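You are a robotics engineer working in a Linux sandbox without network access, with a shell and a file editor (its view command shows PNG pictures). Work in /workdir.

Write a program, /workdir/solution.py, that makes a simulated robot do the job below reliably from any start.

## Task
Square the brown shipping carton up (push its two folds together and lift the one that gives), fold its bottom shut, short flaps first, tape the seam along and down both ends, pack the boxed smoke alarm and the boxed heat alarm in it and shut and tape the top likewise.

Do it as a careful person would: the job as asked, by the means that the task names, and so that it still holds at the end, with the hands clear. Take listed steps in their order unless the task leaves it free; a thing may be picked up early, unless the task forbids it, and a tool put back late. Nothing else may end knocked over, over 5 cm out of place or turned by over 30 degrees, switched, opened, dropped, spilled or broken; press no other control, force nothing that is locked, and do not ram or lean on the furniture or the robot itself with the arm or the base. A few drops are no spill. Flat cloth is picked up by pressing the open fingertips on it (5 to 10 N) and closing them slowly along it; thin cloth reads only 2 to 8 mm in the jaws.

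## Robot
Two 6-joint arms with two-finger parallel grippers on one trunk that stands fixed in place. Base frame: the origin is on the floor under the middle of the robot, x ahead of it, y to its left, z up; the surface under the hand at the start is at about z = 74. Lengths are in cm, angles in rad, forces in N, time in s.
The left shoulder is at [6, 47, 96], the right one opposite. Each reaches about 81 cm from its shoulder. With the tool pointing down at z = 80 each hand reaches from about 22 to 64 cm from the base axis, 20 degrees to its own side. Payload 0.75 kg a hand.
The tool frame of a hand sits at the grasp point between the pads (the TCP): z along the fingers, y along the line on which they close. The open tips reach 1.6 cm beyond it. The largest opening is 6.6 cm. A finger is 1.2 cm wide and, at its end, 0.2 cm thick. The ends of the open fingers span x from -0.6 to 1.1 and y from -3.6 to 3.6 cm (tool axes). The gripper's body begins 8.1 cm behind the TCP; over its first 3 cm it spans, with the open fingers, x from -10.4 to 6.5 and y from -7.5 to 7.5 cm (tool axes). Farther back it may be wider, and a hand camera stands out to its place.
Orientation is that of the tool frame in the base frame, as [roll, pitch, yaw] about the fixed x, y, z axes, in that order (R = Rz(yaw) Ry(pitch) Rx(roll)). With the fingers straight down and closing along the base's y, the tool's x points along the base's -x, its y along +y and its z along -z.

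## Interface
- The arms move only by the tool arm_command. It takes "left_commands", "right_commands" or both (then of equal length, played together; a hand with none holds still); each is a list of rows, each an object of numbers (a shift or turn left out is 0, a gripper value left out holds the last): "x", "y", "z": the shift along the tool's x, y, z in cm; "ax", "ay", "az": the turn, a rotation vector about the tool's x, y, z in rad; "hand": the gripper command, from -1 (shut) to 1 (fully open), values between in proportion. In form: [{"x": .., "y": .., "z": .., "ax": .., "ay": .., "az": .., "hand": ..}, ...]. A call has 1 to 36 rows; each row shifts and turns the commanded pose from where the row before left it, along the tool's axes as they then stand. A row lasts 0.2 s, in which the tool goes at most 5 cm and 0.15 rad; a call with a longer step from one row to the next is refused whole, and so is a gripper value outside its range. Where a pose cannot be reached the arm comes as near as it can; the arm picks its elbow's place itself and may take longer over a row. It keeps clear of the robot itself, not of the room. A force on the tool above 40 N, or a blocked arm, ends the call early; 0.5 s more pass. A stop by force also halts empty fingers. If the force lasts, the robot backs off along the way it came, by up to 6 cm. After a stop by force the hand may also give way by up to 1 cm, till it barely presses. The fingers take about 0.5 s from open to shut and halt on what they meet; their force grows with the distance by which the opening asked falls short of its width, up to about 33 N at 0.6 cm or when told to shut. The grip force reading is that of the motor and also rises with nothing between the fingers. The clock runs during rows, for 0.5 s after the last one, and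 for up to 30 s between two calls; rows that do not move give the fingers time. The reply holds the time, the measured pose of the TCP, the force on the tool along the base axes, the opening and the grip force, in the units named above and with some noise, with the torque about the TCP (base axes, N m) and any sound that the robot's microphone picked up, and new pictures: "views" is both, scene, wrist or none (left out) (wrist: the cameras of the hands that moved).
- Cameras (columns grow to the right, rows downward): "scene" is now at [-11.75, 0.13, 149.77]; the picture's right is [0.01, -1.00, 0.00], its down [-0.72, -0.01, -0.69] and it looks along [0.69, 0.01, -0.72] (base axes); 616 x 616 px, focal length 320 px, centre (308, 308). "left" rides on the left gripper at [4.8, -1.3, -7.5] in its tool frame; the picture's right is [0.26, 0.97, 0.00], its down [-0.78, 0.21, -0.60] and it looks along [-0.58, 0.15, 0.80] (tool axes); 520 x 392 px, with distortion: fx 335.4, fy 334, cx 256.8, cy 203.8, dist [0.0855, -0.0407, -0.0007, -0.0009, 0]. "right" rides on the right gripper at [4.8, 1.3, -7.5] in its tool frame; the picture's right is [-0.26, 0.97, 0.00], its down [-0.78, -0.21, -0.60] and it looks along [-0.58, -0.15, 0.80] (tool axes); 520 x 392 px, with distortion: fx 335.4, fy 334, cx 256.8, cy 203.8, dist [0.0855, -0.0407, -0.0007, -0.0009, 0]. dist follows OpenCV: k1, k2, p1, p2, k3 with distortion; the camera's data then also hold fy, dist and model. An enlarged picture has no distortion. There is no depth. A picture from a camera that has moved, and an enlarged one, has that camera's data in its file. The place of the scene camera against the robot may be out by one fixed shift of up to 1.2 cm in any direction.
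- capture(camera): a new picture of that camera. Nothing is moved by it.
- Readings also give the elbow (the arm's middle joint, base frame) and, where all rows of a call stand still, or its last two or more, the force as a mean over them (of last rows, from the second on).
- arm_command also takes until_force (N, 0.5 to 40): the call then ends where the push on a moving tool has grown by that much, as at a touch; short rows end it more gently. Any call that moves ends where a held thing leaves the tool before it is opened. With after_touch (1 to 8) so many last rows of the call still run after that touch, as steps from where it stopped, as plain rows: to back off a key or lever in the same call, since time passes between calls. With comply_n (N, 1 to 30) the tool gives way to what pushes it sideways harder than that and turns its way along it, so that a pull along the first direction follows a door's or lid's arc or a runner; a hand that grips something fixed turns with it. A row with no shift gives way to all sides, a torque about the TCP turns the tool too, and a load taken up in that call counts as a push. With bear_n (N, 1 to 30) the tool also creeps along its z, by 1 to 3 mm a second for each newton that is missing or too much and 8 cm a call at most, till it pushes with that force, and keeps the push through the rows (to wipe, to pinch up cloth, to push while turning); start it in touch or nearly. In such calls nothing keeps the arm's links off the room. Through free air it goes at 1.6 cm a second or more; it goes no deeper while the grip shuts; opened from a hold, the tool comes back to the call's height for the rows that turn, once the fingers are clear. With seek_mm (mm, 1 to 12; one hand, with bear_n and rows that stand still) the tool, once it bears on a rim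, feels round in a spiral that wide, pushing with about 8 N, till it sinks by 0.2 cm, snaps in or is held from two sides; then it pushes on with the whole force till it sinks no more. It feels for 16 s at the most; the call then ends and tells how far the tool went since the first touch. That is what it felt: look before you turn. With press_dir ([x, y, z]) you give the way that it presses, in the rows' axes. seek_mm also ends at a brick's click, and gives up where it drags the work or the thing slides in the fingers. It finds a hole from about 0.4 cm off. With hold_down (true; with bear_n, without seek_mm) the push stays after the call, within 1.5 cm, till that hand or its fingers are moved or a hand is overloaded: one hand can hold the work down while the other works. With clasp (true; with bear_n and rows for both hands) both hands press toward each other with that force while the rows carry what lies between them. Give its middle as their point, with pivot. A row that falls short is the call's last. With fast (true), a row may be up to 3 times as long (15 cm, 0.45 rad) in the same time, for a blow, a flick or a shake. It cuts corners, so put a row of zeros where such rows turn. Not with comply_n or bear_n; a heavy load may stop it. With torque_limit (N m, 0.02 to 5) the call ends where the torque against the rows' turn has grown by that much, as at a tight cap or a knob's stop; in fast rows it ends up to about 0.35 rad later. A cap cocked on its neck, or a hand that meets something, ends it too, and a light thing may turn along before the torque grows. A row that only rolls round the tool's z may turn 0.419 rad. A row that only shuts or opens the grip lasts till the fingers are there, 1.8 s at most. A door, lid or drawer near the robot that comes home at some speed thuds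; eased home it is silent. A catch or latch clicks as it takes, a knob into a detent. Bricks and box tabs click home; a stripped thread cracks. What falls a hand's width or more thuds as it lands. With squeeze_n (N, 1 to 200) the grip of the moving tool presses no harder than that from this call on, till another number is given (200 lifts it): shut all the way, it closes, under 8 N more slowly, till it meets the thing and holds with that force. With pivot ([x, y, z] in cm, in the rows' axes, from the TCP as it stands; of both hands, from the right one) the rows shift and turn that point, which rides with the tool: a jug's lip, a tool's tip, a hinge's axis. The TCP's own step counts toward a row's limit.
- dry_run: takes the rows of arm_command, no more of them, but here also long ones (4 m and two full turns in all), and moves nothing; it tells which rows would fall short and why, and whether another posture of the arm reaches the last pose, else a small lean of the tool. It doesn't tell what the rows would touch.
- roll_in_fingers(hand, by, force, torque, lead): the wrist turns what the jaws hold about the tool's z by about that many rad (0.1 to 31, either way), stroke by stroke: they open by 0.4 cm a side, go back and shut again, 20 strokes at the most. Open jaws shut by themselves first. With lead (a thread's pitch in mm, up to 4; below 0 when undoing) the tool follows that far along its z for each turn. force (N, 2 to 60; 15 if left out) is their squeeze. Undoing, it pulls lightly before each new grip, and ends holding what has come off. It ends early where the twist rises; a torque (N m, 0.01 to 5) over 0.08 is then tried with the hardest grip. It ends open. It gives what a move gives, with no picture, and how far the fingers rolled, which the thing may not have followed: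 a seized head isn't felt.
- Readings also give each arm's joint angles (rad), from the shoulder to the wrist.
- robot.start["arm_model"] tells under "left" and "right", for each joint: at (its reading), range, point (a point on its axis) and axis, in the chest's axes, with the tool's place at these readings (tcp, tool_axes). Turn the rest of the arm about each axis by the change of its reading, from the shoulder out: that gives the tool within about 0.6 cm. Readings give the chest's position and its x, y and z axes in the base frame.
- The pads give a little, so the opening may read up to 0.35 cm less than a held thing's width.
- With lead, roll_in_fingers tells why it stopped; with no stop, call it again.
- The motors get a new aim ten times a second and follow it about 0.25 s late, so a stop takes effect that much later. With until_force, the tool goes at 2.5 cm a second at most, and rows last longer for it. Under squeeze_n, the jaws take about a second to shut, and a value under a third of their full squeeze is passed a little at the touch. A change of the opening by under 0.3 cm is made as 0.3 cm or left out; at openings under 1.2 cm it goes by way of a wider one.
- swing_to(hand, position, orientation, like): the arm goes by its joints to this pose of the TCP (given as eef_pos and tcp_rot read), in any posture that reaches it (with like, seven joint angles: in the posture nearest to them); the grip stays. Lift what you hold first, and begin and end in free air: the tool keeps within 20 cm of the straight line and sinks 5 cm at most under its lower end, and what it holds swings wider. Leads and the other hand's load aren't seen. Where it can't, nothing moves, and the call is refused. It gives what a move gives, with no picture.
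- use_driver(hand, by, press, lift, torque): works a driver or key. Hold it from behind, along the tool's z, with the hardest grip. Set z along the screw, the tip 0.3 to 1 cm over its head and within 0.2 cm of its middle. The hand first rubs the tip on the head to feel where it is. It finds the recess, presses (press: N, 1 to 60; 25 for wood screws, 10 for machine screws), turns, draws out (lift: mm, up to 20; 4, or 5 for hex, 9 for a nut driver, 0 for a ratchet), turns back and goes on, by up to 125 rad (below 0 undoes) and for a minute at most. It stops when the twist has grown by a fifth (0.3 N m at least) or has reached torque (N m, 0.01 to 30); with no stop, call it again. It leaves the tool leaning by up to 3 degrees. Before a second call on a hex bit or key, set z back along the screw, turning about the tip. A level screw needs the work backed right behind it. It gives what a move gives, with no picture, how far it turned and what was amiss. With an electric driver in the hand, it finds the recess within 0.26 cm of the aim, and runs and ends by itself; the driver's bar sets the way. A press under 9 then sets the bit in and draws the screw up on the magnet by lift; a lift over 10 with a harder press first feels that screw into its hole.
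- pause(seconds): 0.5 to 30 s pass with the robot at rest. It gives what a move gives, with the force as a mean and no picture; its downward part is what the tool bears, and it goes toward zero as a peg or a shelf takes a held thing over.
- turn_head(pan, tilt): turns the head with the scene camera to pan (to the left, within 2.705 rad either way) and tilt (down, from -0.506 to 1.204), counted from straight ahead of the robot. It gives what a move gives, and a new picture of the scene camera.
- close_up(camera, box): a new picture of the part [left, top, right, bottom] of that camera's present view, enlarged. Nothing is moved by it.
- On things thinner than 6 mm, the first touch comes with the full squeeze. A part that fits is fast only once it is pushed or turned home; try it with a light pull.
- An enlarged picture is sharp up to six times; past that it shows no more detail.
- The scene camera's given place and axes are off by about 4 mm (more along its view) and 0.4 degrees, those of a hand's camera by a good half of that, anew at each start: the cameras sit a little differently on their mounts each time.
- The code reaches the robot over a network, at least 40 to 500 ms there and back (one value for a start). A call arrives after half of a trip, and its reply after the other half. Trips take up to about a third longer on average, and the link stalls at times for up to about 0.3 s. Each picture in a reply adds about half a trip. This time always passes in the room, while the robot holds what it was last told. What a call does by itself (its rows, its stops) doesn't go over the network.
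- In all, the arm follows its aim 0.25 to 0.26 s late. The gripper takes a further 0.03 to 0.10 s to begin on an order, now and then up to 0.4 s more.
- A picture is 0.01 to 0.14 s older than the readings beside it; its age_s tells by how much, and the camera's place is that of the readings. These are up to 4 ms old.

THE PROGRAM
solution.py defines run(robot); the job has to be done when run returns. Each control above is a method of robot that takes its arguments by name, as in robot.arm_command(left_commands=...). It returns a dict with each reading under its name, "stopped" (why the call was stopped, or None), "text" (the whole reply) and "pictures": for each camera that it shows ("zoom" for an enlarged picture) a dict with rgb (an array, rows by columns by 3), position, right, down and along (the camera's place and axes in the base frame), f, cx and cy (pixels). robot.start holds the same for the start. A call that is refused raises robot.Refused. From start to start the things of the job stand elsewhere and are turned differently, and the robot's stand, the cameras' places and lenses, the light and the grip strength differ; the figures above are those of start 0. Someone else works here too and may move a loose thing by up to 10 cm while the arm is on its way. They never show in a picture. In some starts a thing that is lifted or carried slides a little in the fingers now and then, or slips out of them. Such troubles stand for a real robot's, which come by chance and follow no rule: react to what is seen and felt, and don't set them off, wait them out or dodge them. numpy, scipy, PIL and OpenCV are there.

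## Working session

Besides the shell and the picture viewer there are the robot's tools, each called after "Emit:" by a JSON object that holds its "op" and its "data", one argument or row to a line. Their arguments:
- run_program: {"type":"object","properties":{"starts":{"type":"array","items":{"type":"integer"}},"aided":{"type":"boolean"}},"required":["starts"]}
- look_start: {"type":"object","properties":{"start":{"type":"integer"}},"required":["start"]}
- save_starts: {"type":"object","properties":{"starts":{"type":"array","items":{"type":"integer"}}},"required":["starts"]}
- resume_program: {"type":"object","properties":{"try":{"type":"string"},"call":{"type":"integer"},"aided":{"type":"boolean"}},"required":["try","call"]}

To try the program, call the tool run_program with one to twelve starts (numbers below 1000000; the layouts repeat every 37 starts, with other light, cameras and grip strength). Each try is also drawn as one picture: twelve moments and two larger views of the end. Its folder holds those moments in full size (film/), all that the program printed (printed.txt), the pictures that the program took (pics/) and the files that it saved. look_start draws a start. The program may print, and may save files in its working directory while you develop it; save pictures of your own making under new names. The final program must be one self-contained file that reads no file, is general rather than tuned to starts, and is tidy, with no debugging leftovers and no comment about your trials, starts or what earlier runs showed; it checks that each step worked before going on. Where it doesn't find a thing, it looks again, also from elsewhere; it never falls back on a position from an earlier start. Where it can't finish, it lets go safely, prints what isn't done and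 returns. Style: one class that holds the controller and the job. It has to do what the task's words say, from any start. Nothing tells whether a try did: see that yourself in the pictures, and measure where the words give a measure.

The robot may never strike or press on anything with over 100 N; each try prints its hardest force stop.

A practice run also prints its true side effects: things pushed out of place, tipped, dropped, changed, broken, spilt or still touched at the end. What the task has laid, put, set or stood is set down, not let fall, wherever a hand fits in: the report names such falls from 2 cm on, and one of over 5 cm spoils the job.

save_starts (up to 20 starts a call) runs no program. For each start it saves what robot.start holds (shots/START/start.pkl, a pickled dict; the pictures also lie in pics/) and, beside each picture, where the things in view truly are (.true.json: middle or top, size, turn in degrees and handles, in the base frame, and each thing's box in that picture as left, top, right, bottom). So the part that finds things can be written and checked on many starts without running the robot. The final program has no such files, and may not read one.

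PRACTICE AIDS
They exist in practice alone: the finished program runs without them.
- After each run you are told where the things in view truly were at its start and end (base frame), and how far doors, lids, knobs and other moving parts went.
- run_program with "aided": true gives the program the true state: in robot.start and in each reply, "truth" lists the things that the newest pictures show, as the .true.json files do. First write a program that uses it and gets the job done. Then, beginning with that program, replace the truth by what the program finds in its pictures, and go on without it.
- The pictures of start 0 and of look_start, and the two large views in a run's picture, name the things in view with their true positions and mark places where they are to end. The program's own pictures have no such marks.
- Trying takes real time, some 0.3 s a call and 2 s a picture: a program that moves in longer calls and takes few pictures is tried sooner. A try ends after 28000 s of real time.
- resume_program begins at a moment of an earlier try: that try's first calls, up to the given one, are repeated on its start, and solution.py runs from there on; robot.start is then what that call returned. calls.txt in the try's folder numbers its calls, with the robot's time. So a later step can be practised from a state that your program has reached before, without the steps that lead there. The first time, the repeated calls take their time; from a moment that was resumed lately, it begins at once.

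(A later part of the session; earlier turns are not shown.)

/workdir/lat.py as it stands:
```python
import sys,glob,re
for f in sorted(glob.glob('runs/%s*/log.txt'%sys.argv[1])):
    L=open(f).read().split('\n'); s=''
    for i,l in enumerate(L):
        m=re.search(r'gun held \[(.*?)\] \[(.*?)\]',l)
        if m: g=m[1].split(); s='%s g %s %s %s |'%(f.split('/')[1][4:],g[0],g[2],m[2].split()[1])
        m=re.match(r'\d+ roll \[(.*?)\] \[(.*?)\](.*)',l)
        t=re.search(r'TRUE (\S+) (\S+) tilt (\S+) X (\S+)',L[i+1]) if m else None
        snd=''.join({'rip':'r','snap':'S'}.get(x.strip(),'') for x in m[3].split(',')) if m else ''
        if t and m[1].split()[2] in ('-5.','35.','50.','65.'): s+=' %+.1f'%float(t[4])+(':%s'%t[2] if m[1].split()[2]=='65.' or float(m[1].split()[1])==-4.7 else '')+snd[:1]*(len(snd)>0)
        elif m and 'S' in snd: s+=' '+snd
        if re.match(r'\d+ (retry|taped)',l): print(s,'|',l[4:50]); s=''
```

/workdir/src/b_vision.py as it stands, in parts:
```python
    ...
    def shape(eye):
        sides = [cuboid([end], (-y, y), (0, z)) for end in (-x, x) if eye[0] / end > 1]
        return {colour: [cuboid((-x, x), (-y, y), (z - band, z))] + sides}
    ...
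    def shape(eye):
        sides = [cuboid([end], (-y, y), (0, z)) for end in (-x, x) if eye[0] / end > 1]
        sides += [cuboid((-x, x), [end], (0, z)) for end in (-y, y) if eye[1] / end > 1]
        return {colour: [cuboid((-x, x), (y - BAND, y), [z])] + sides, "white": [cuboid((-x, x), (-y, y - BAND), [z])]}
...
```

Emit:
{"op": "resume_program", "data": {
  "try": "164_start170",
  "call": 241,
  "aided": true
}}

```text
start 170: the program ran to its end; ended at 397 s after 2 calls; force stops 0; side effects: shipper front bottom is still touched; sh gun is still touched; sh smoke is still touched; sh heat is still touched; shipper back bottom is still touched; picture: runs/167_start170/film.png
truly, at the start (base frame, cm): boxed smoke alarm middle [32.7, 12.4, 79.2], turned 73.0 degrees; brown shipping carton inside top [41.6, -10.0, 82.8], turned -90.0 degrees; boxed heat alarm middle [47.5, 12.1, 79.2], turned 43.0 degrees; brown shipping carton left bottom flap middle [37.0, -6.5, 74.9], turned to 0.0 degrees (shut 90.0, open 0.0); brown shipping carton front bottom flap middle [36.6, -10.0, 74.2], turned to 0.0 degrees (shut 90.0, open 0.0); brown shipping carton back bottom flap middle [36.7, -27.0, 75.2], turned to 0.0 degrees (shut 90.0, open 0.0); brown shipping carton left wall middle [47.2, -6.4, 74.9], turned to 2.0 degrees (shut 90.0, open 0.0); brown shipping carton back wall middle [47.4, -26.9, 75.2], turned to 178.0 degrees (shut 90.0, open 0.0); brown shipping carton left top flap middle [57.5, -6.4, 74.9], turned to 0.0 degrees (shut 90.0, open 0.0); brown shipping carton front top flap middle [57.9, -9.9, 74.2], turned to 0.0 degrees (shut 90.0, open 0.0); brown shipping carton back top flap middle [58.0, -26.9, 75.2], turned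 to 0.0 degrees (shut 90.0, open 0.0)
truly, at the end (base frame, cm): brown shipping carton middle [32.6, -18.8, 88.9], turned -38.0 degrees; boxed smoke alarm middle [-6.5, -3.9, 88.5], turned -96.0 degrees; boxed heat alarm middle [7.1, -3.6, 88.5], turned 86.0 degrees; brown shipping carton left bottom flap middle [31.6, -7.0, 94.8], turned to 90.0 degrees (shut 90.0, open 0.0); red tape gun middle [43.6, -18.0, 110.3], turned 131.0 degrees; brown shipping carton front bottom flap middle [35.2, -15.4, 95.2], turned to 90.3 degrees (shut 90.0, open 0.0); brown shipping carton left wall middle [28.2, -4.4, 88.9], turned to 90.3 degrees (shut 90.0, open 0.0); brown shipping carton back bottom flap middle [41.2, -7.5, 98.2], turned to 46.6 degrees (shut 90.0, open 0.0); brown shipping carton left top flap middle [28.2, -4.4, 78.6], turned to 0.0 degrees (shut 90.0, open 0.0); brown shipping carton front top flap middle [32.8, -18.5, 78.3], turned to 3.8 degrees (shut 90.0, open 0.0); brown shipping carton right wall middle [47.5, -19.3, 88.9], turned to 90.3 degrees (shut 90.0, open 0.0)
truly, parts that move: brown shipping carton left bottom flap turns from 90 (shut) to 0 (open) degrees: 0 at the start, 0 to 99 on the way, 90 at the end; brown shipping carton front bottom flap turns from 90 (shut) to 0 (open) degrees: 0 at the start, -6 to 90.3 on the way, 90.3 at the end; brown shipping carton back bottom flap turns from 90 (shut) to 0 (open) degrees: 0 at the start, -3.2 to 88.1 on the way, 46.6 at the end; brown shipping carton left wall turns from 90 (shut) to 0 (open) degrees: 2 at the start, 2 to 133.4 on the way, 90.3 at the end; brown shipping carton back wall turns from 90 (shut) to 0 (open) degrees: 178 at the start, 46.6 to 178 on the way, 89.7 at the end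; brown shipping carton left top flap turns from 90 (shut) to 0 (open) degrees: 0 at the start, 0 to 0 on the way, 0 at the end; brown shipping carton front top flap turns from 90 (shut) to 0 (open) degrees: 0 at the start, -1.3 to 5.1 on the way, 3.8 at the end; brown shipping carton back top flap turns from 90 (shut) to 0 (open) degrees: 0 at the start, -1.6 to 2.6 on the way, 0.9 at the end
(37.9 -11.9 94.8|52) TRUE -2.24 1.52 tilt -4 X -1.24 c -1.35 | (37.9 -11.9 88.9|52) wall 90 B 90 - 90 47 T 0 - 4 1 gun x -1.2 tilt 91 n about the tool's z of: [3.142, -2.793]
chest position: [-0.01, -0.01, 95.99]
chest axes: [[1.0, 0.0, 0.0002], [0.0, 1.0, -0.0001], [-0.0002, 0.0001, 1.0]]
head pan, tilt: [-0.002, 1.098]
heard: snap
```

```bash
cd /workdir && python3 lat.py 165; python3 lat.py 163 | head -40; python3 lat.py 159 | head -30
```

```text
 | etry park_boxes a pose was out of reach  |  [3
 | etry park_boxes the left hand cannot reach [63
 | retry park_boxes the left hand cannot reach [6
 | retry park_boxes the left hand cannot reach [6
 | retry park_boxes the left hand cannot reach [6
 | retry park_boxes the left hand cannot reach [6
 | retry park_boxes the left hand cannot reach [6
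start170 g -5.02 3.27 -3.68 | +0.1:-3.91r -0.2r -0.0r +0.1r -0.4 +1.0:-1.42r +1.1:-3.79r S | taped 0.59  
start170 g -5.37 3.15 -3.32 | +0.2:-5.16r -0.4r +0.1r +0.2r -0.3 +0.3:-1.40r +0.7:-3.78r S | taped 0.41  
start148 g -5.17 2.92 -6.8 | S | taped 0.54  
start148 g -5.06 3.11 -7.34 | S | taped 0.42  
start149 g -4.74 2.67 -8.25 | S | taped 0.55  
start149 g -4.83 2.58 -7.63 | S | taped 0.49  
 | retry square_up the carton did not open  |  [3
start150 g -4.76 2.89 -9.26 | S | taped 0.60  
start150 g -4.84 2.84 -9.27 | SrSr S | taped 0.58  
start151 g -4.73 2.61 -3.47 | S | taped 0.50  
start151 g -4.75 2.89 -1.28 | S | taped 0.37  
start152 g -4.96 2.92 -7.55 | S | taped 0.60  
start152 g -4.9 2.8 -8.41 | S | taped 0.58  
start153 g -4.6 2.82 -1.01 | S | taped 0.61  
start153 g -4.57 2.89 -1.45 | S | taped 0.58  
start154 g -4.96 2.45 -5.7 | S | taped 0.56  
start154 g -4.76 2.6 -7.31 | S | taped 0.46  
start155 g -4.79 3.3 -1.75 | S | taped 0.52  
start155 g -5.24 3.01 -0.48 | S | taped 0.40  
start156 g -4.89 2.77 -2.92 | S | taped 0.60  
start156 g -5.04 2.83 -3.03 | S | taped 0.01  
 | retry tape the tape has a gap or ends short  |
start156 g -4.91 2.92 -1.78 | S | taped 0.50  
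start157 g -4.8 3.06 -0.73 | S | taped 0.59  
start157 g -5.03 2.85 -1.73 | S | taped 0.52  
start158 g -4.95 2.74 -8.54 | S | taped 0.55  
start158 g -4.9 2.7 -8.65 | S | taped 0.45  
start159 g -4.86 2.96 -4.15 | S | taped 0.61  
start159 g -4.75 2.98 -0.31 | S | taped 0.56  
start134 g -5.14 2.52 -7.01 | S | taped 0.48  
start134 g -5.23 2.6 -7.32 | SrSr S | taped 0.48  
start137 g -5.14 2.97 -5.18 | S | taped 0.62  
start137 g -4.96 3.04 -2.59 | S | taped 0.53  
start138 g -4.87 2.96 -3.06 | S | taped 0.46  
start138 g -4.85 2.89 -2.76 | SrSr S | taped 0.41  
 | etry park_boxes a thing slipped out of the fin
 | etry park_boxes a thing slipped out of the fin
 | etry park_boxes the heat alarm has been moved 
 | retry park_boxes the heat alarm has been moved
 | retry park_boxes the heat alarm has been moved
start140 g -4.92 2.52 -3.39 | S | taped 0.54  
start140 g -4.88 2.84 -0.63 | S | taped 0.44  
start141 g -4.88 2.68 -8.01 | S | taped 0.62  
start141 g -4.89 2.64 -7.93 | SrSr S | taped 0.51  
start142 g -5.16 2.92 -2.28 | S | taped 0.64  
start142 g -5.2 3.12 -2.32 | S | taped 0.57  
 | etry park_boxes a thing slipped out of the fin
start143 g -4.78 2.66 -7.6 | S | taped 0.48  
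 | retry pack_box the heat alarm has slid in the 
start143 g -5.03 2.64 -7.41 | S | taped 0.43  
start144 g -5.2 2.99 -4.16 | S | taped 0.59  
start144 g -5.14 2.97 -2.58 | S | taped 0.47  
start145 g -5.3 2.94 -3.21 | S | taped 0.48  
start145 g -5.1 2.84 -3.11 | S | taped 0.39  
start146 g -4.72 2.59 -8.34 | S | taped 0.59  
start146 g -4.7 2.72 -9.36 | SrSr S | retry tape a thing slipped out of the fingers 
 | taped 0.57  
start147 g -4.94 2.39 -7.64 | S | taped 0.59  
start147 g -4.67 2.74 -2.67 | S | taped 0.50  
```

```bash
cd /workdir && sed -n 395,560p src/e_job.py | head -5; sed -n 215,400p src/e_job.py
```

```text
            self.move_both([self.at_corners(goal), self.at_corners(goal, 1.5)], 1.0)
            self.carton = goal
            self.move(**self.at_corners(self.carton.raised(4), 2))
            self.go_home(*SIDE)
        raise Trouble("the carton could not be turned on the table")
        return Aim.touching(fold.at(0, -across, height), fold.rot @ leaning(hand, lean), UPPER_CORNER, 0,
                            fold.rot @ vec(*force))

    def flank(self, tube):
        """Stands the fingertips on the table beside both folds; gives the place of the left ones."""
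        def both(height):
            return {"left": self.at_fold("left", fold, -0.8, height),
                    "right": self.at_fold("right", fold, FLAT + 2, height)}

        fold = Place(tube.at(0, FLAT / 2, 0), tube.yaw)
        self.travel(**both(16))
        self.move(2.0, **both(1.3))
        self.settle(*SIDE)
        self.confirm("carton")
        self.touch_down(*SIDE)
        return Place(fold.at(0, fold.local(self.tool_point("left", UPPER_CORNER))[1], 0), fold.yaw)

    def break_open(self, fold, rise):
        """Pushes the folds together and lifts the right one; the tip meets it `rise` over the table."""
        def both(press, right):
            return {"left": self.at_fold("left", fold, 0, stop, press), "right": self.at_fold("right", fold, *right)}

        def tip(hand):
            return fold.local(self.tool_point(hand, UPPER_CORNER))[2]

        def swung(angle, radius, push=0):
            return both((0, -push / 2, -5), (LENGTH + radius * cos(angle), level + BOARD + radius * sin(angle),
                                             (0, push, 0), min(45, 20 + 0.7 * angle)))

        stop, level = tip("left"), tip("right") - 1.2 * sin(27)
        height = level + rise
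        for _ in range(4):
            self.move(0.6, right=[self.at_fold("right", fold, FLAT + gap, height) for gap in (3.2, 1.4)])
            error = tip("right") - level - rise
            self.note("q approach", error)
            if abs(error) < 0.08:
                break
            height -= 0.8 * error
        self.move(0.6, right=self.at_fold("right", fold, FLAT, height, (0, 2, 0)))
        self.move(**both((0, -10, -6), (FLAT - 0.5, height, (0, 18, 0))))
        self.note("q pushed", stop, level, tip("left"), tip("right"))
        self.move(0.4, right=self.at_fold("right", fold, FLAT - 0.6, level + 3.2, (0, 18, 0)))
        self.move_both([swung(20, 17, 8), swung(35, 16.5), swung(50, 16.3), swung(60, 16.3)], 1.0)
        self.note("swung", fold.local(self.tool_point("right", UPPER_CORNER)))
        if self.find_tube()[1] < 2 * AJAR:
            raise Trouble("the carton did not open")
        self.move(1.5, right=[self.at_fold("right", fold, LENGTH + r * cos(a), r * sin(a), lean=45)
                              for a, r in ((48, 17.5), (35, 17.5), (22, 17.8), (14, 19), (18, 22))])

    @staticmethod
    def astride(fold, angle, jaw=2.6, push=0.0, press=0.0):
        """The right jaws astride the corner that was the right fold, with the walls at that angle."""
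        lean = min(45, 90 - angle / 2)
        outward = vec(sin(angle), -cos(angle))
        closing = vec(-cos(lean), sin(lean))
        corner = vec(LENGTH, BOARD) + WIDTH * vec(cos(angle), sin(angle))
        face = corner + BOARD * outward
        if lean < 90 - angle:
            normal, offset = closing, closing @ face + jaw / 2
        else:
            normal, offset = outward, outward @ (face + closing * jaw / 2)
        across, height = np.linalg.solve([vec(0, 1), normal], [corner[1] + BOARD - closing[1] * jaw / 2, offset])
        return Aim.touching(fold.at(0, -across, height), fold.rot @ rx(lean) @ DOWN, TIP, jaw,
                            fold.rot @ vec(0, push, -press))

    def bend_square(self, fold, angle):
        """Swings the walls well past upright, so that they spring back to it.

        Up to upright the left hand keeps the carton from sliding, then the right one by pressing on it.
        """
        def swung(angles):
            return [self.astride(fold, a, push=np.interp(a, [angle, angle + 15, 50, 90], [0, 7, 7, 4])) for a in angles]

        beside = self.astride(fold, angle).shifted(fold.rot @ vec(0, -1.3, 0))
        self.travel(right=beside.shifted(-9 * beside.rot[:, 2]))
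        self.move(1.0, right=[beside, self.astride(fold, angle)])
        self.note("bend in", self.miss("right"))
        self.move(1.5, right=swung(np.linspace(angle, 60, 8)[1:]))
        self.note("bend 60", self.miss("right"), fold.local(self.tool_point("left", UPPER_CORNER)))
        self.move(left=self.at_fold("left", fold, 0, 0.9, (0, 0, -5), 49))
        self.move(1.0, right=swung(range(65, 86, 5)))
        self.note("bend 85", self.miss("right"), fold.local(self.tool_point("left", UPPER_CORNER)))
        fold = Place(fold.at(0, fold.local(self.tool_point("left", UPPER_CORNER))[1], 0), fold.yaw)
        widening = [self.astride(fold, 92, jaw, push=4) for jaw in (3.4, 4.2, 5)]
        self.move(0.7, right=[self.astride(fold, 90, push=4)] + widening)
        self.note("bend open", self.miss("right"), fold.local(self.tool_point("left", UPPER_CORNER)))
        self.move(right=self.astride(fold, 92, 5, push=4, press=14))
        self.note("bend pressed", self.miss("right"), fold.local(self.tool_point("left", UPPER_CORNER)))
        if self.miss("right")[2] > 1.3:
            raise Trouble("a fingertip is caught in the fold")
        self.move(left=[self.at_fold("left", fold, *point, lean=49) for point in ((-0.3, 1), (-4, 3), (-9, 25))])
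        self.go_home("left")
        self.note("bend alone", self.miss("right"))
        self.move(1.5, right=[self.astride(fold, a, 5, press=np.interp(a, [95, 120], [14, 4]))
                              for a in range(97, 138, 5)])
        self.note("bent", self.miss("right"))
        self.reply = self.robot.pause(seconds=3)
        self.move(1.5, right=[self.astride(fold, a, 5, press=2) for a in range(132, 86, -5)])
        self.lift(8, "right")
        self.go_home("right")

    def square_up(self):
        tube, angle = self.lay_out()
        if angle < 75:
            fold = self.flank(tube)
            if angle < 2 * AJAR:
                self.break_open(fold, next(self.rises))
                angle = AJAR
            self.lift(12, "right")
            tube, _ = self.find_tube((tube, angle))
            self.bend_square(Place(tube.at(0, FLAT / 2, 0), tube.yaw), angle)
            tube, angle = self.find_tube((tube, 88))
        if abs(angle - 90) > 15:
            raise Trouble("the carton did not stay square")

    # ------------------------------------------------------------------------ turning the carton

    def tumble(self, start, first, end):
        """Clasps the end walls at `start` and stands the carton at the work place with that end up.

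        On the way the hands, and with them the carton, pitch about the seam's line from the angle `first`.
        """
        def clasping(stage, gap=0.0, push=0.0):
            place, pitch = stage
            return {hand: Aim.touching(place.at(0, side * (END + gap), 0),
                                       place.rot @ ry(pitch) @ leaning(hand, 75, 180), UPPER_CORNER, jaw,
                                       place.rot @ vec(0, -side * push, 0.04 * push))
                    for hand, side in SIDE.items()}

        height, last, jaw = CLASPS[end]
        aloft = WORK.level(TABLE + 19.5 if first != last else height + 3)
        way = [(start, first), (start.raised(3), first)]
        way += [(aloft, pitch) for pitch in np.linspace(first, last, 1 + abs(last - first) // 5)]
        self.clasp("carton", clasping, way + [(WORK.level(height + rise), last) for rise in (1, -0.3)], 12)
        self.carton = WORK

    def stand_up(self):
        """Stands the lying tube on end, its bottom flaps up."""
        tube, angle = self.find_tube()
        self.tumble(Place(tube.at(0, WIDTH / 2 * (1 - cos(angle)), FLANK), tube.yaw), -90, "bottom")

    def turn_over(self):
        self.slide(WORK, "bottom")
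        self.tumble(self.carton.raised(-8.7), 90, "top")

    def centre(self, end):
        """Sees to it that the open carton stands at the work place."""
        height, pitch, _ = CLASPS[end]
        for _ in range(3):
            self.find_carton(end, is_open=True)
            if self.carton.distance(WORK) < 3 and abs(self.carton.yaw) < 9:
                return
            self.tumble(self.carton.level(height), pitch, end)
        raise Trouble("the carton could not be put in place")

    @staticmethod
    def at_corners(place, gap=0.0, push=0.0):
        """Each hand's open fingertips either side of one of two opposite corners."""
        twist, aims = 24, {}
        for hand, side in SIDE.items():
            middle = side * vec(FLANK + gap - OPEN / 2 * cos(twist), END + gap - OPEN / 2 * sin(twist), 0)
            aims[hand] = Aim.touching(place.at(*middle) - 2.2 * UP, place.rot @ rz(-twist) @ leaning(hand, 26),
                                      UPPER_CORNER, OPEN, -push * place.rot @ unit(middle * vec(0.5, 1, 0)))
        return aims

    def slide(self, goal, end):
        """Slides and turns the carton on the table."""
        goal = goal.level(HINGES[end])
        for leeway in (1, 1, 1.3, 1.6, 2, 2):
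            self.find_carton(end)
            start = self.carton
            if start.distance(goal) < 1.5 * leeway and abs(start.yaw - goal.yaw) < 4.5 * leeway:
                return
            self.travel(**self.at_corners(start.raised(4), 2))
            self.move(2.0, **self.at_corners(start, 1.5))
            self.confirm("carton")
            shares = np.linspace(0, 1, 2 + int(abs(goal.yaw - start.yaw) / 5))
            self.move(1.0, **self.at_corners(start))
            self.move_both([self.at_corners(start.toward(goal, share), 0, 3) for share in shares], 1.2)
            self.note("slide moved", *[goal.local(self.tool_point(hand, UPPER_CORNER)) for hand in SIDE])
            self.move_both([self.at_corners(goal), self.at_corners(goal, 1.5)], 1.0)
            self.carton = goal
            self.move(**self.at_corners(self.carton.raised(4), 2))
            self.go_home(*SIDE)
        raise Trouble("the carton could not be turned on the table")
```

Emit:
{"op": "resume_program", "data": {
  "try": "164_start170",
  "call": 383,
  "aided": true
}}

```text
start 170: the program ran to its end; ended at 679 s after 3 calls; force stops 2, the hardest at 46 N; side effects: shipper front bottom is still touched; sh smoke is still touched; sh heat is still touched; picture: runs/168_start170/film.png
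truly, at the start (base frame, cm): boxed smoke alarm middle [32.7, 12.4, 79.2], turned 73.0 degrees; brown shipping carton inside top [41.6, -10.0, 82.8], turned -90.0 degrees; boxed heat alarm middle [47.5, 12.1, 79.2], turned 43.0 degrees; brown shipping carton left bottom flap middle [37.0, -6.5, 74.9], turned to 0.0 degrees (shut 90.0, open 0.0); brown shipping carton front bottom flap middle [36.6, -10.0, 74.2], turned to 0.0 degrees (shut 90.0, open 0.0); brown shipping carton back bottom flap middle [36.7, -27.0, 75.2], turned to 0.0 degrees (shut 90.0, open 0.0); brown shipping carton left wall middle [47.2, -6.4, 74.9], turned to 2.0 degrees (shut 90.0, open 0.0); brown shipping carton back wall middle [47.4, -26.9, 75.2], turned to 178.0 degrees (shut 90.0, open 0.0); brown shipping carton left top flap middle [57.5, -6.4, 74.9], turned to 0.0 degrees (shut 90.0, open 0.0); brown shipping carton front top flap middle [57.9, -9.9, 74.2], turned to 0.0 degrees (shut 90.0, open 0.0); brown shipping carton back top flap middle [58.0, -26.9, 75.2], turned to 0.0 degrees (shut 90.0, open 0.0)
truly, at the end (base frame, cm): brown shipping carton middle [31.4, -21.4, 88.9], turned -43.0 degrees; boxed smoke alarm middle [-6.5, -3.9, 88.5], turned -96.0 degrees; brown shipping carton inside top [37.4, -15.1, 94.6], turned -43.0 degrees; boxed heat alarm middle [7.1, -3.6, 88.5], turned 86.0 degrees; brown shipping carton left bottom flap middle [31.6, -9.6, 94.8], turned to 89.7 degrees (shut 90.0, open 0.0); brown shipping carton left wall middle [28.5, -6.6, 88.9], turned to 90.2 degrees (shut 90.0, open 0.0); brown shipping carton front bottom flap middle [34.4, -18.2, 95.2], turned to 89.9 degrees (shut 90.0, open 0.0); brown shipping carton back bottom flap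 middle [40.3, -11.8, 95.2], turned to 89.8 degrees (shut 90.0, open 0.0); brown shipping carton back wall middle [43.3, -8.7, 88.9], turned to 89.8 degrees (shut 90.0, open 0.0); brown shipping carton right bottom flap middle [43.0, -20.5, 94.8], turned to 89.7 degrees (shut 90.0, open 0.0); brown shipping carton left top flap middle [28.5, -6.6, 78.6], turned to 0.0 degrees (shut 90.0, open 0.0); brown shipping carton front top flap middle [31.6, -21.1, 78.3], turned to 4.5 degrees (shut 90.0, open 0.0); brown shipping carton right wall middle [46.2, -23.4, 88.9], turned to 90.2 degrees (shut 90.0, open 0.0); brown shipping carton back top flap middle [43.4, -8.6, 78.3], turned to -1.8 degrees (shut 90.0, open 0.0)
truly, parts that move: brown shipping carton left bottom flap turns from 90 (shut) to 0 (open) degrees: 0 at the start, 0 to 90 on the way, 89.7 at the end; brown shipping carton front bottom flap turns from 90 (shut) to 0 (open) degrees: 0 at the start, 0 to 90.3 on the way, 89.9 at the end; brown shipping carton back bottom flap turns from 90 (shut) to 0 (open) degrees: 0 at the start, 0 to 90.3 on the way, 89.8 at the end; brown shipping carton left wall turns from 90 (shut) to 0 (open) degrees: 2 at the start, 2 to 90.3 on the way, 90.2 at the end; brown shipping carton back wall turns from 90 (shut) to 0 (open) degrees: 178 at the start, 89.7 to 178 on the way, 89.8 at the end; brown shipping carton left top flap turns from 90 (shut) to 0 (open) degrees: 0 at the start, 0 to 0 on the way, 0 at the end; brown shipping carton front top flap turns from 90 (shut) to 0 (open) degrees: 0 at the start, -1 to 5.4 on the way, 4.5 at the end; brown shipping carton back top flap turns from 90 (shut) to 0 (open) degrees: 0 at the start, -1.8 to 0 on the way, -1.8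 at the end
FAILED TypeError("'NoneType' object is not subscriptable") ['custom:1917']
3 failed  | (37.4 -15.0 88.9|47) wall 90 B 90 90 90 90 T 0 - 4 -2
```

```bash
cd /workdir && ls runs/164_start170/film && python3 - <<'E'
import cv2, numpy as np, glob
R='runs/164_start170/'
f=sorted(glob.glob(R+'film/*'))
ims=[cv2.resize(cv2.imread(R+'pics/250_zoom.png'),(640,640)), cv2.resize(cv2.imread(R+'pics/246_zoom.png'),(640,640))]
for i in (4,8):
    a=cv2.imread(f[i]); h=a.shape[0]; ims.append(cv2.resize(a[int(h*.05):int(h*.55),int(h*.3):int(h*.8)],(640,640),interpolation=cv2.INTER_CUBIC))
cv2.imwrite('m.png',np.vstack([np.hstack(ims[:2]),np.hstack(ims[2:])]))
E
sed -n 400,540p src/e_job.py
```

```text
00_0s.png
01_51s.png
02_106s.png
03_178s.png
04_349s.png
05_492s.png
06_586s.png
07_779s.png
08_1022s.png
09_1252s.png
10_1434s.png
11_1581s.png

    # ------------------------------------------------------------------------ folding

    @staticmethod
    def on_flap(hinge, angle, radius, off=0.0):
        """Distance from the carton's middle and height of a point on a flap's outer face."""
        off += BOARD / 2
        return hinge - radius * sin(angle) + off * cos(angle), radius * cos(angle) + off * sin(angle)

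    def fold_short_flaps(self, limit):
        """Creases both and leaves the open right jaws on them, a finger on each; gives their way out."""
        carton, lane, hinge = self.carton, 4.5, LENGTH / 2 + BOARD / 2

        def right(angle, radius, tip, lean, push=0.0, off=0.0):
            along, height = self.on_flap(hinge, angle, radius, off)
            return Aim.touching(carton.at(lane, -along, height), carton.rot @ rx(lean) @ DOWN, tip, OPEN,
                                carton.rot @ vec(0, push * cos(angle), -push * sin(angle)))

        def by_tip(angle, push=0.0, off=0.0):
            return right(angle, 6.5, vec(0, -3.4, 1.6), np.interp(angle, [0, 100], [42, 20]), push, off + 0.1)

        def by_rim(angle, push=0.0):
            return right(angle, FLAP, vec(0, -4.55, -1.0), np.interp(angle, [50, 95], [40, 22]), push)

        def pair(angle, off=0.0):
            push = 0 if off else np.interp(angle, [0, 15], [0, 3])
            left = self.on_flap(hinge, angle, np.interp(angle, [0, 90], [6.3, 4.8]), off + 0.7 * cos(angle) ** 2)
            return {"left": Aim.touching(carton.at(lane, *left), carton.rot @ leaning("left", 45), vec(0.4, 0, 1.6), 0,
                                         carton.rot @ vec(0, -push * cos(angle), -push * sin(angle))),
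                    "right": by_tip(angle, push, off)}

        self.travel(**{hand: aim.shifted(8 * UP) for hand, aim in pair(0, 4).items()})
        self.move(**pair(0, 4))
        self.settle(*SIDE)
        self.confirm("carton")
        self.move_both([pair(angle) for angle in np.linspace(0, 95, 16)], 1.5)
        self.note("short")
        self.move(1.5, right=[by_tip(80), by_tip(65), by_tip(50), by_tip(50, off=3), by_rim(50).shifted(2 * UP)])
        self.settle("right")
        self.note("released")
        self.move(1.0, right=[by_rim(angle, np.interp(angle, [50, 90, 97], [0, 2.5, 5]))
                              for angle in np.linspace(50, limit, 7)])
        self.move(left=[Aim.touching(carton.at(*point), carton.rot @ leaning("left", 45), TIP)
                        for point in ((lane, 11, 4), (lane, 16, 12))])
        self.note("wedge", carton.local(self.tool_point("right", vec(0, 3.4, 1.6))))
        return [by_rim(limit).shifted(carton.rot @ vec(0, *shift)) for shift in ((0, 1.5), (0, 4), (-5, 13))]

    def on_long_flap(self, hand, angle, radius, along, off):
        """A point on the near flap for the left hand, or on the far one for the right, toward the hand's end."""
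        across, height = self.on_flap(FLANK - BOARD / 2, angle, radius, off)
        return self.carton.at(-SIDE[hand] * across, SIDE[hand] * along, BOARD + height)

    def pinching(self, hand, grasp, angle, jaw=0.0, back=0.0):
        """A grasp of a long flap is given by how far along the seam it is, and by the hand's lean and roll."""
        along, lean, roll = grasp
        rot = self.carton.rot @ leaning(hand, lean, roll, SIDE[hand] * angle)
        return Aim(self.on_long_flap(hand, angle, 7.3, along, -BOARD / 2) - back * rot[:, 2], rot, jaw)

    def crease(self, grasp, angles, *hands):
        """Takes long flaps between the pads at the first angle and bends them through the others."""
        def at(*args):
            return {hand: self.pinching(hand, grasp, *args) for hand in hands}

        self.travel(**{hand: aim.shifted(5 * UP) for hand, aim in at(angles[0], 6, 7).items()})
        self.move(**at(angles[0], 6, 5))
        self.settle(*hands)
        if len(hands) == 2:
            self.confirm("carton")
        self.move(1.5, **at(angles[0], 6))
        self.play({hand: [aim] * 3 for hand, aim in at(angles[0]).items()})
        self.note("pinched", [self.opening(hand) for hand in hands])
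        if not all(0.12 < self.opening(hand) < 0.6 for hand in hands):
            raise Trouble("a long flap was missed")
        self.move_both([at(angle) for angle in angles], 1.2)

    def spread_long_flaps(self):
        """Bends them outward, so that they stand in the way of neither a box nor the short flaps."""
        grasp = 7, 30, 0
        self.centre("top")
        self.crease(grasp, (0, -7, -15, -22, -15, -9), *SIDE)
        self.play({hand: [self.pinching(hand, grasp, -9, 3)] * 3 for hand in SIDE})
        self.move(2.0, **{hand: self.pinching(hand, grasp, -9, 3, 6) for hand in SIDE})
        self.go_home(*SIDE)
        self.note("spread")

    def fold_long_flap(self, hand, withdrawal=None):
        """Folds the hand's flap and leaves the hand on it.

        A flap that is merely pushed takes the light carton along. So it is bent between the pads,
        and then pressed down by the outer finger while the inner one stands before its rim.
        """
        carton, side = self.carton, SIDE[hand]
        grasp = 10.3, 64, 90 - 90 * side

        def pressing(angle, forward_lean, jaw, push):
            rot = carton.rot @ leaning(hand, *grasp[1:], side * forward_lean)
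            return Aim.touching(self.on_long_flap(hand, angle, 6.1, 9.1, 0), rot,
                                TIP + side * vec(0.6, -jaw / 2, 0), jaw, -push * UP)

        self.crease(grasp, range(-5, 61, 5), hand)
        self.note("long creased")
        self.move(1.0, **{hand: [pressing(61, 56, 1.3, 2), pressing(63, 40, 2.4, 3), pressing(66, 20, 3.8, 4),
                                 pressing(74, 0, 4.4, 4)]})
        self.note("long", carton.local(self.tool_point(hand, TIP)))
        if withdrawal:
            self.move(1.5, right=withdrawal)
        self.move(0.7, **{hand: [pressing(82, -6, 4.4, 6), pressing(90, -10, 4.4, 8)]})
        self.move(0.4, **{hand: [pressing(90, -10, jaw, 8) for jaw in (3.4, 2.4, 1.3)]})
        self.note("long shut", carton.local(self.tool_point(hand, TIP)))
        if self.miss(hand)[2] > 1.2:
            raise Trouble("a long flap did not go down")

    def fold_shut(self, end):
        """Leaves the long flaps ajar, as they spring back, with the short ones under them."""
        self.centre(end)
        self.fold_long_flap("left", self.fold_short_flaps(102 if end == "bottom" else 97))
        self.fold_long_flap("right")
        self.lift(12, *SIDE)
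        self.go_home(*SIDE)
        bend = self.find_carton(end)
        self.note("folded", bend)
        if bend < 30:
            raise Trouble("the flaps did not stay folded")

    # ------------------------------------------------------------------------ taping

    @staticmethod
    def gun_aim(place, height=0.0, jaw=0.0, weight=GUN_WEIGHT):
        """The right hand on the handle of the gun, which is that high over the place."""
        return Aim.touching(place.at(*GUN_MIDDLE) + height * UP, place.rot @ GUN_GRASP.rot,
                            (GUN_MIDDLE - GUN_GRASP.pos) @ GUN_GRASP.rot, jaw, weight * UP)

    def within_reach(self, gun):
        """The gun turned about its handle by as little as keeps the arm off its limits and off the robot's body."""
        handle = gun.at(*GUN_GRASP.pos)
        for twist in (0, 6, 12, 18, -6, -12, -18):
            place = Place(handle + rz(twist) @ (gun.origin - handle), gun.yaw + twist)
            aims = [self.gun_aim(place, height) for height in (0, 7, 30)]
            x, y, _ = aims[0].pos - HAND * aims[0].rot[:, 2]
            if joint_margin("right", aims) > 0.12 and (x > WRIST_ROOM[0] or y < WRIST_ROOM[1]):
                return place
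```

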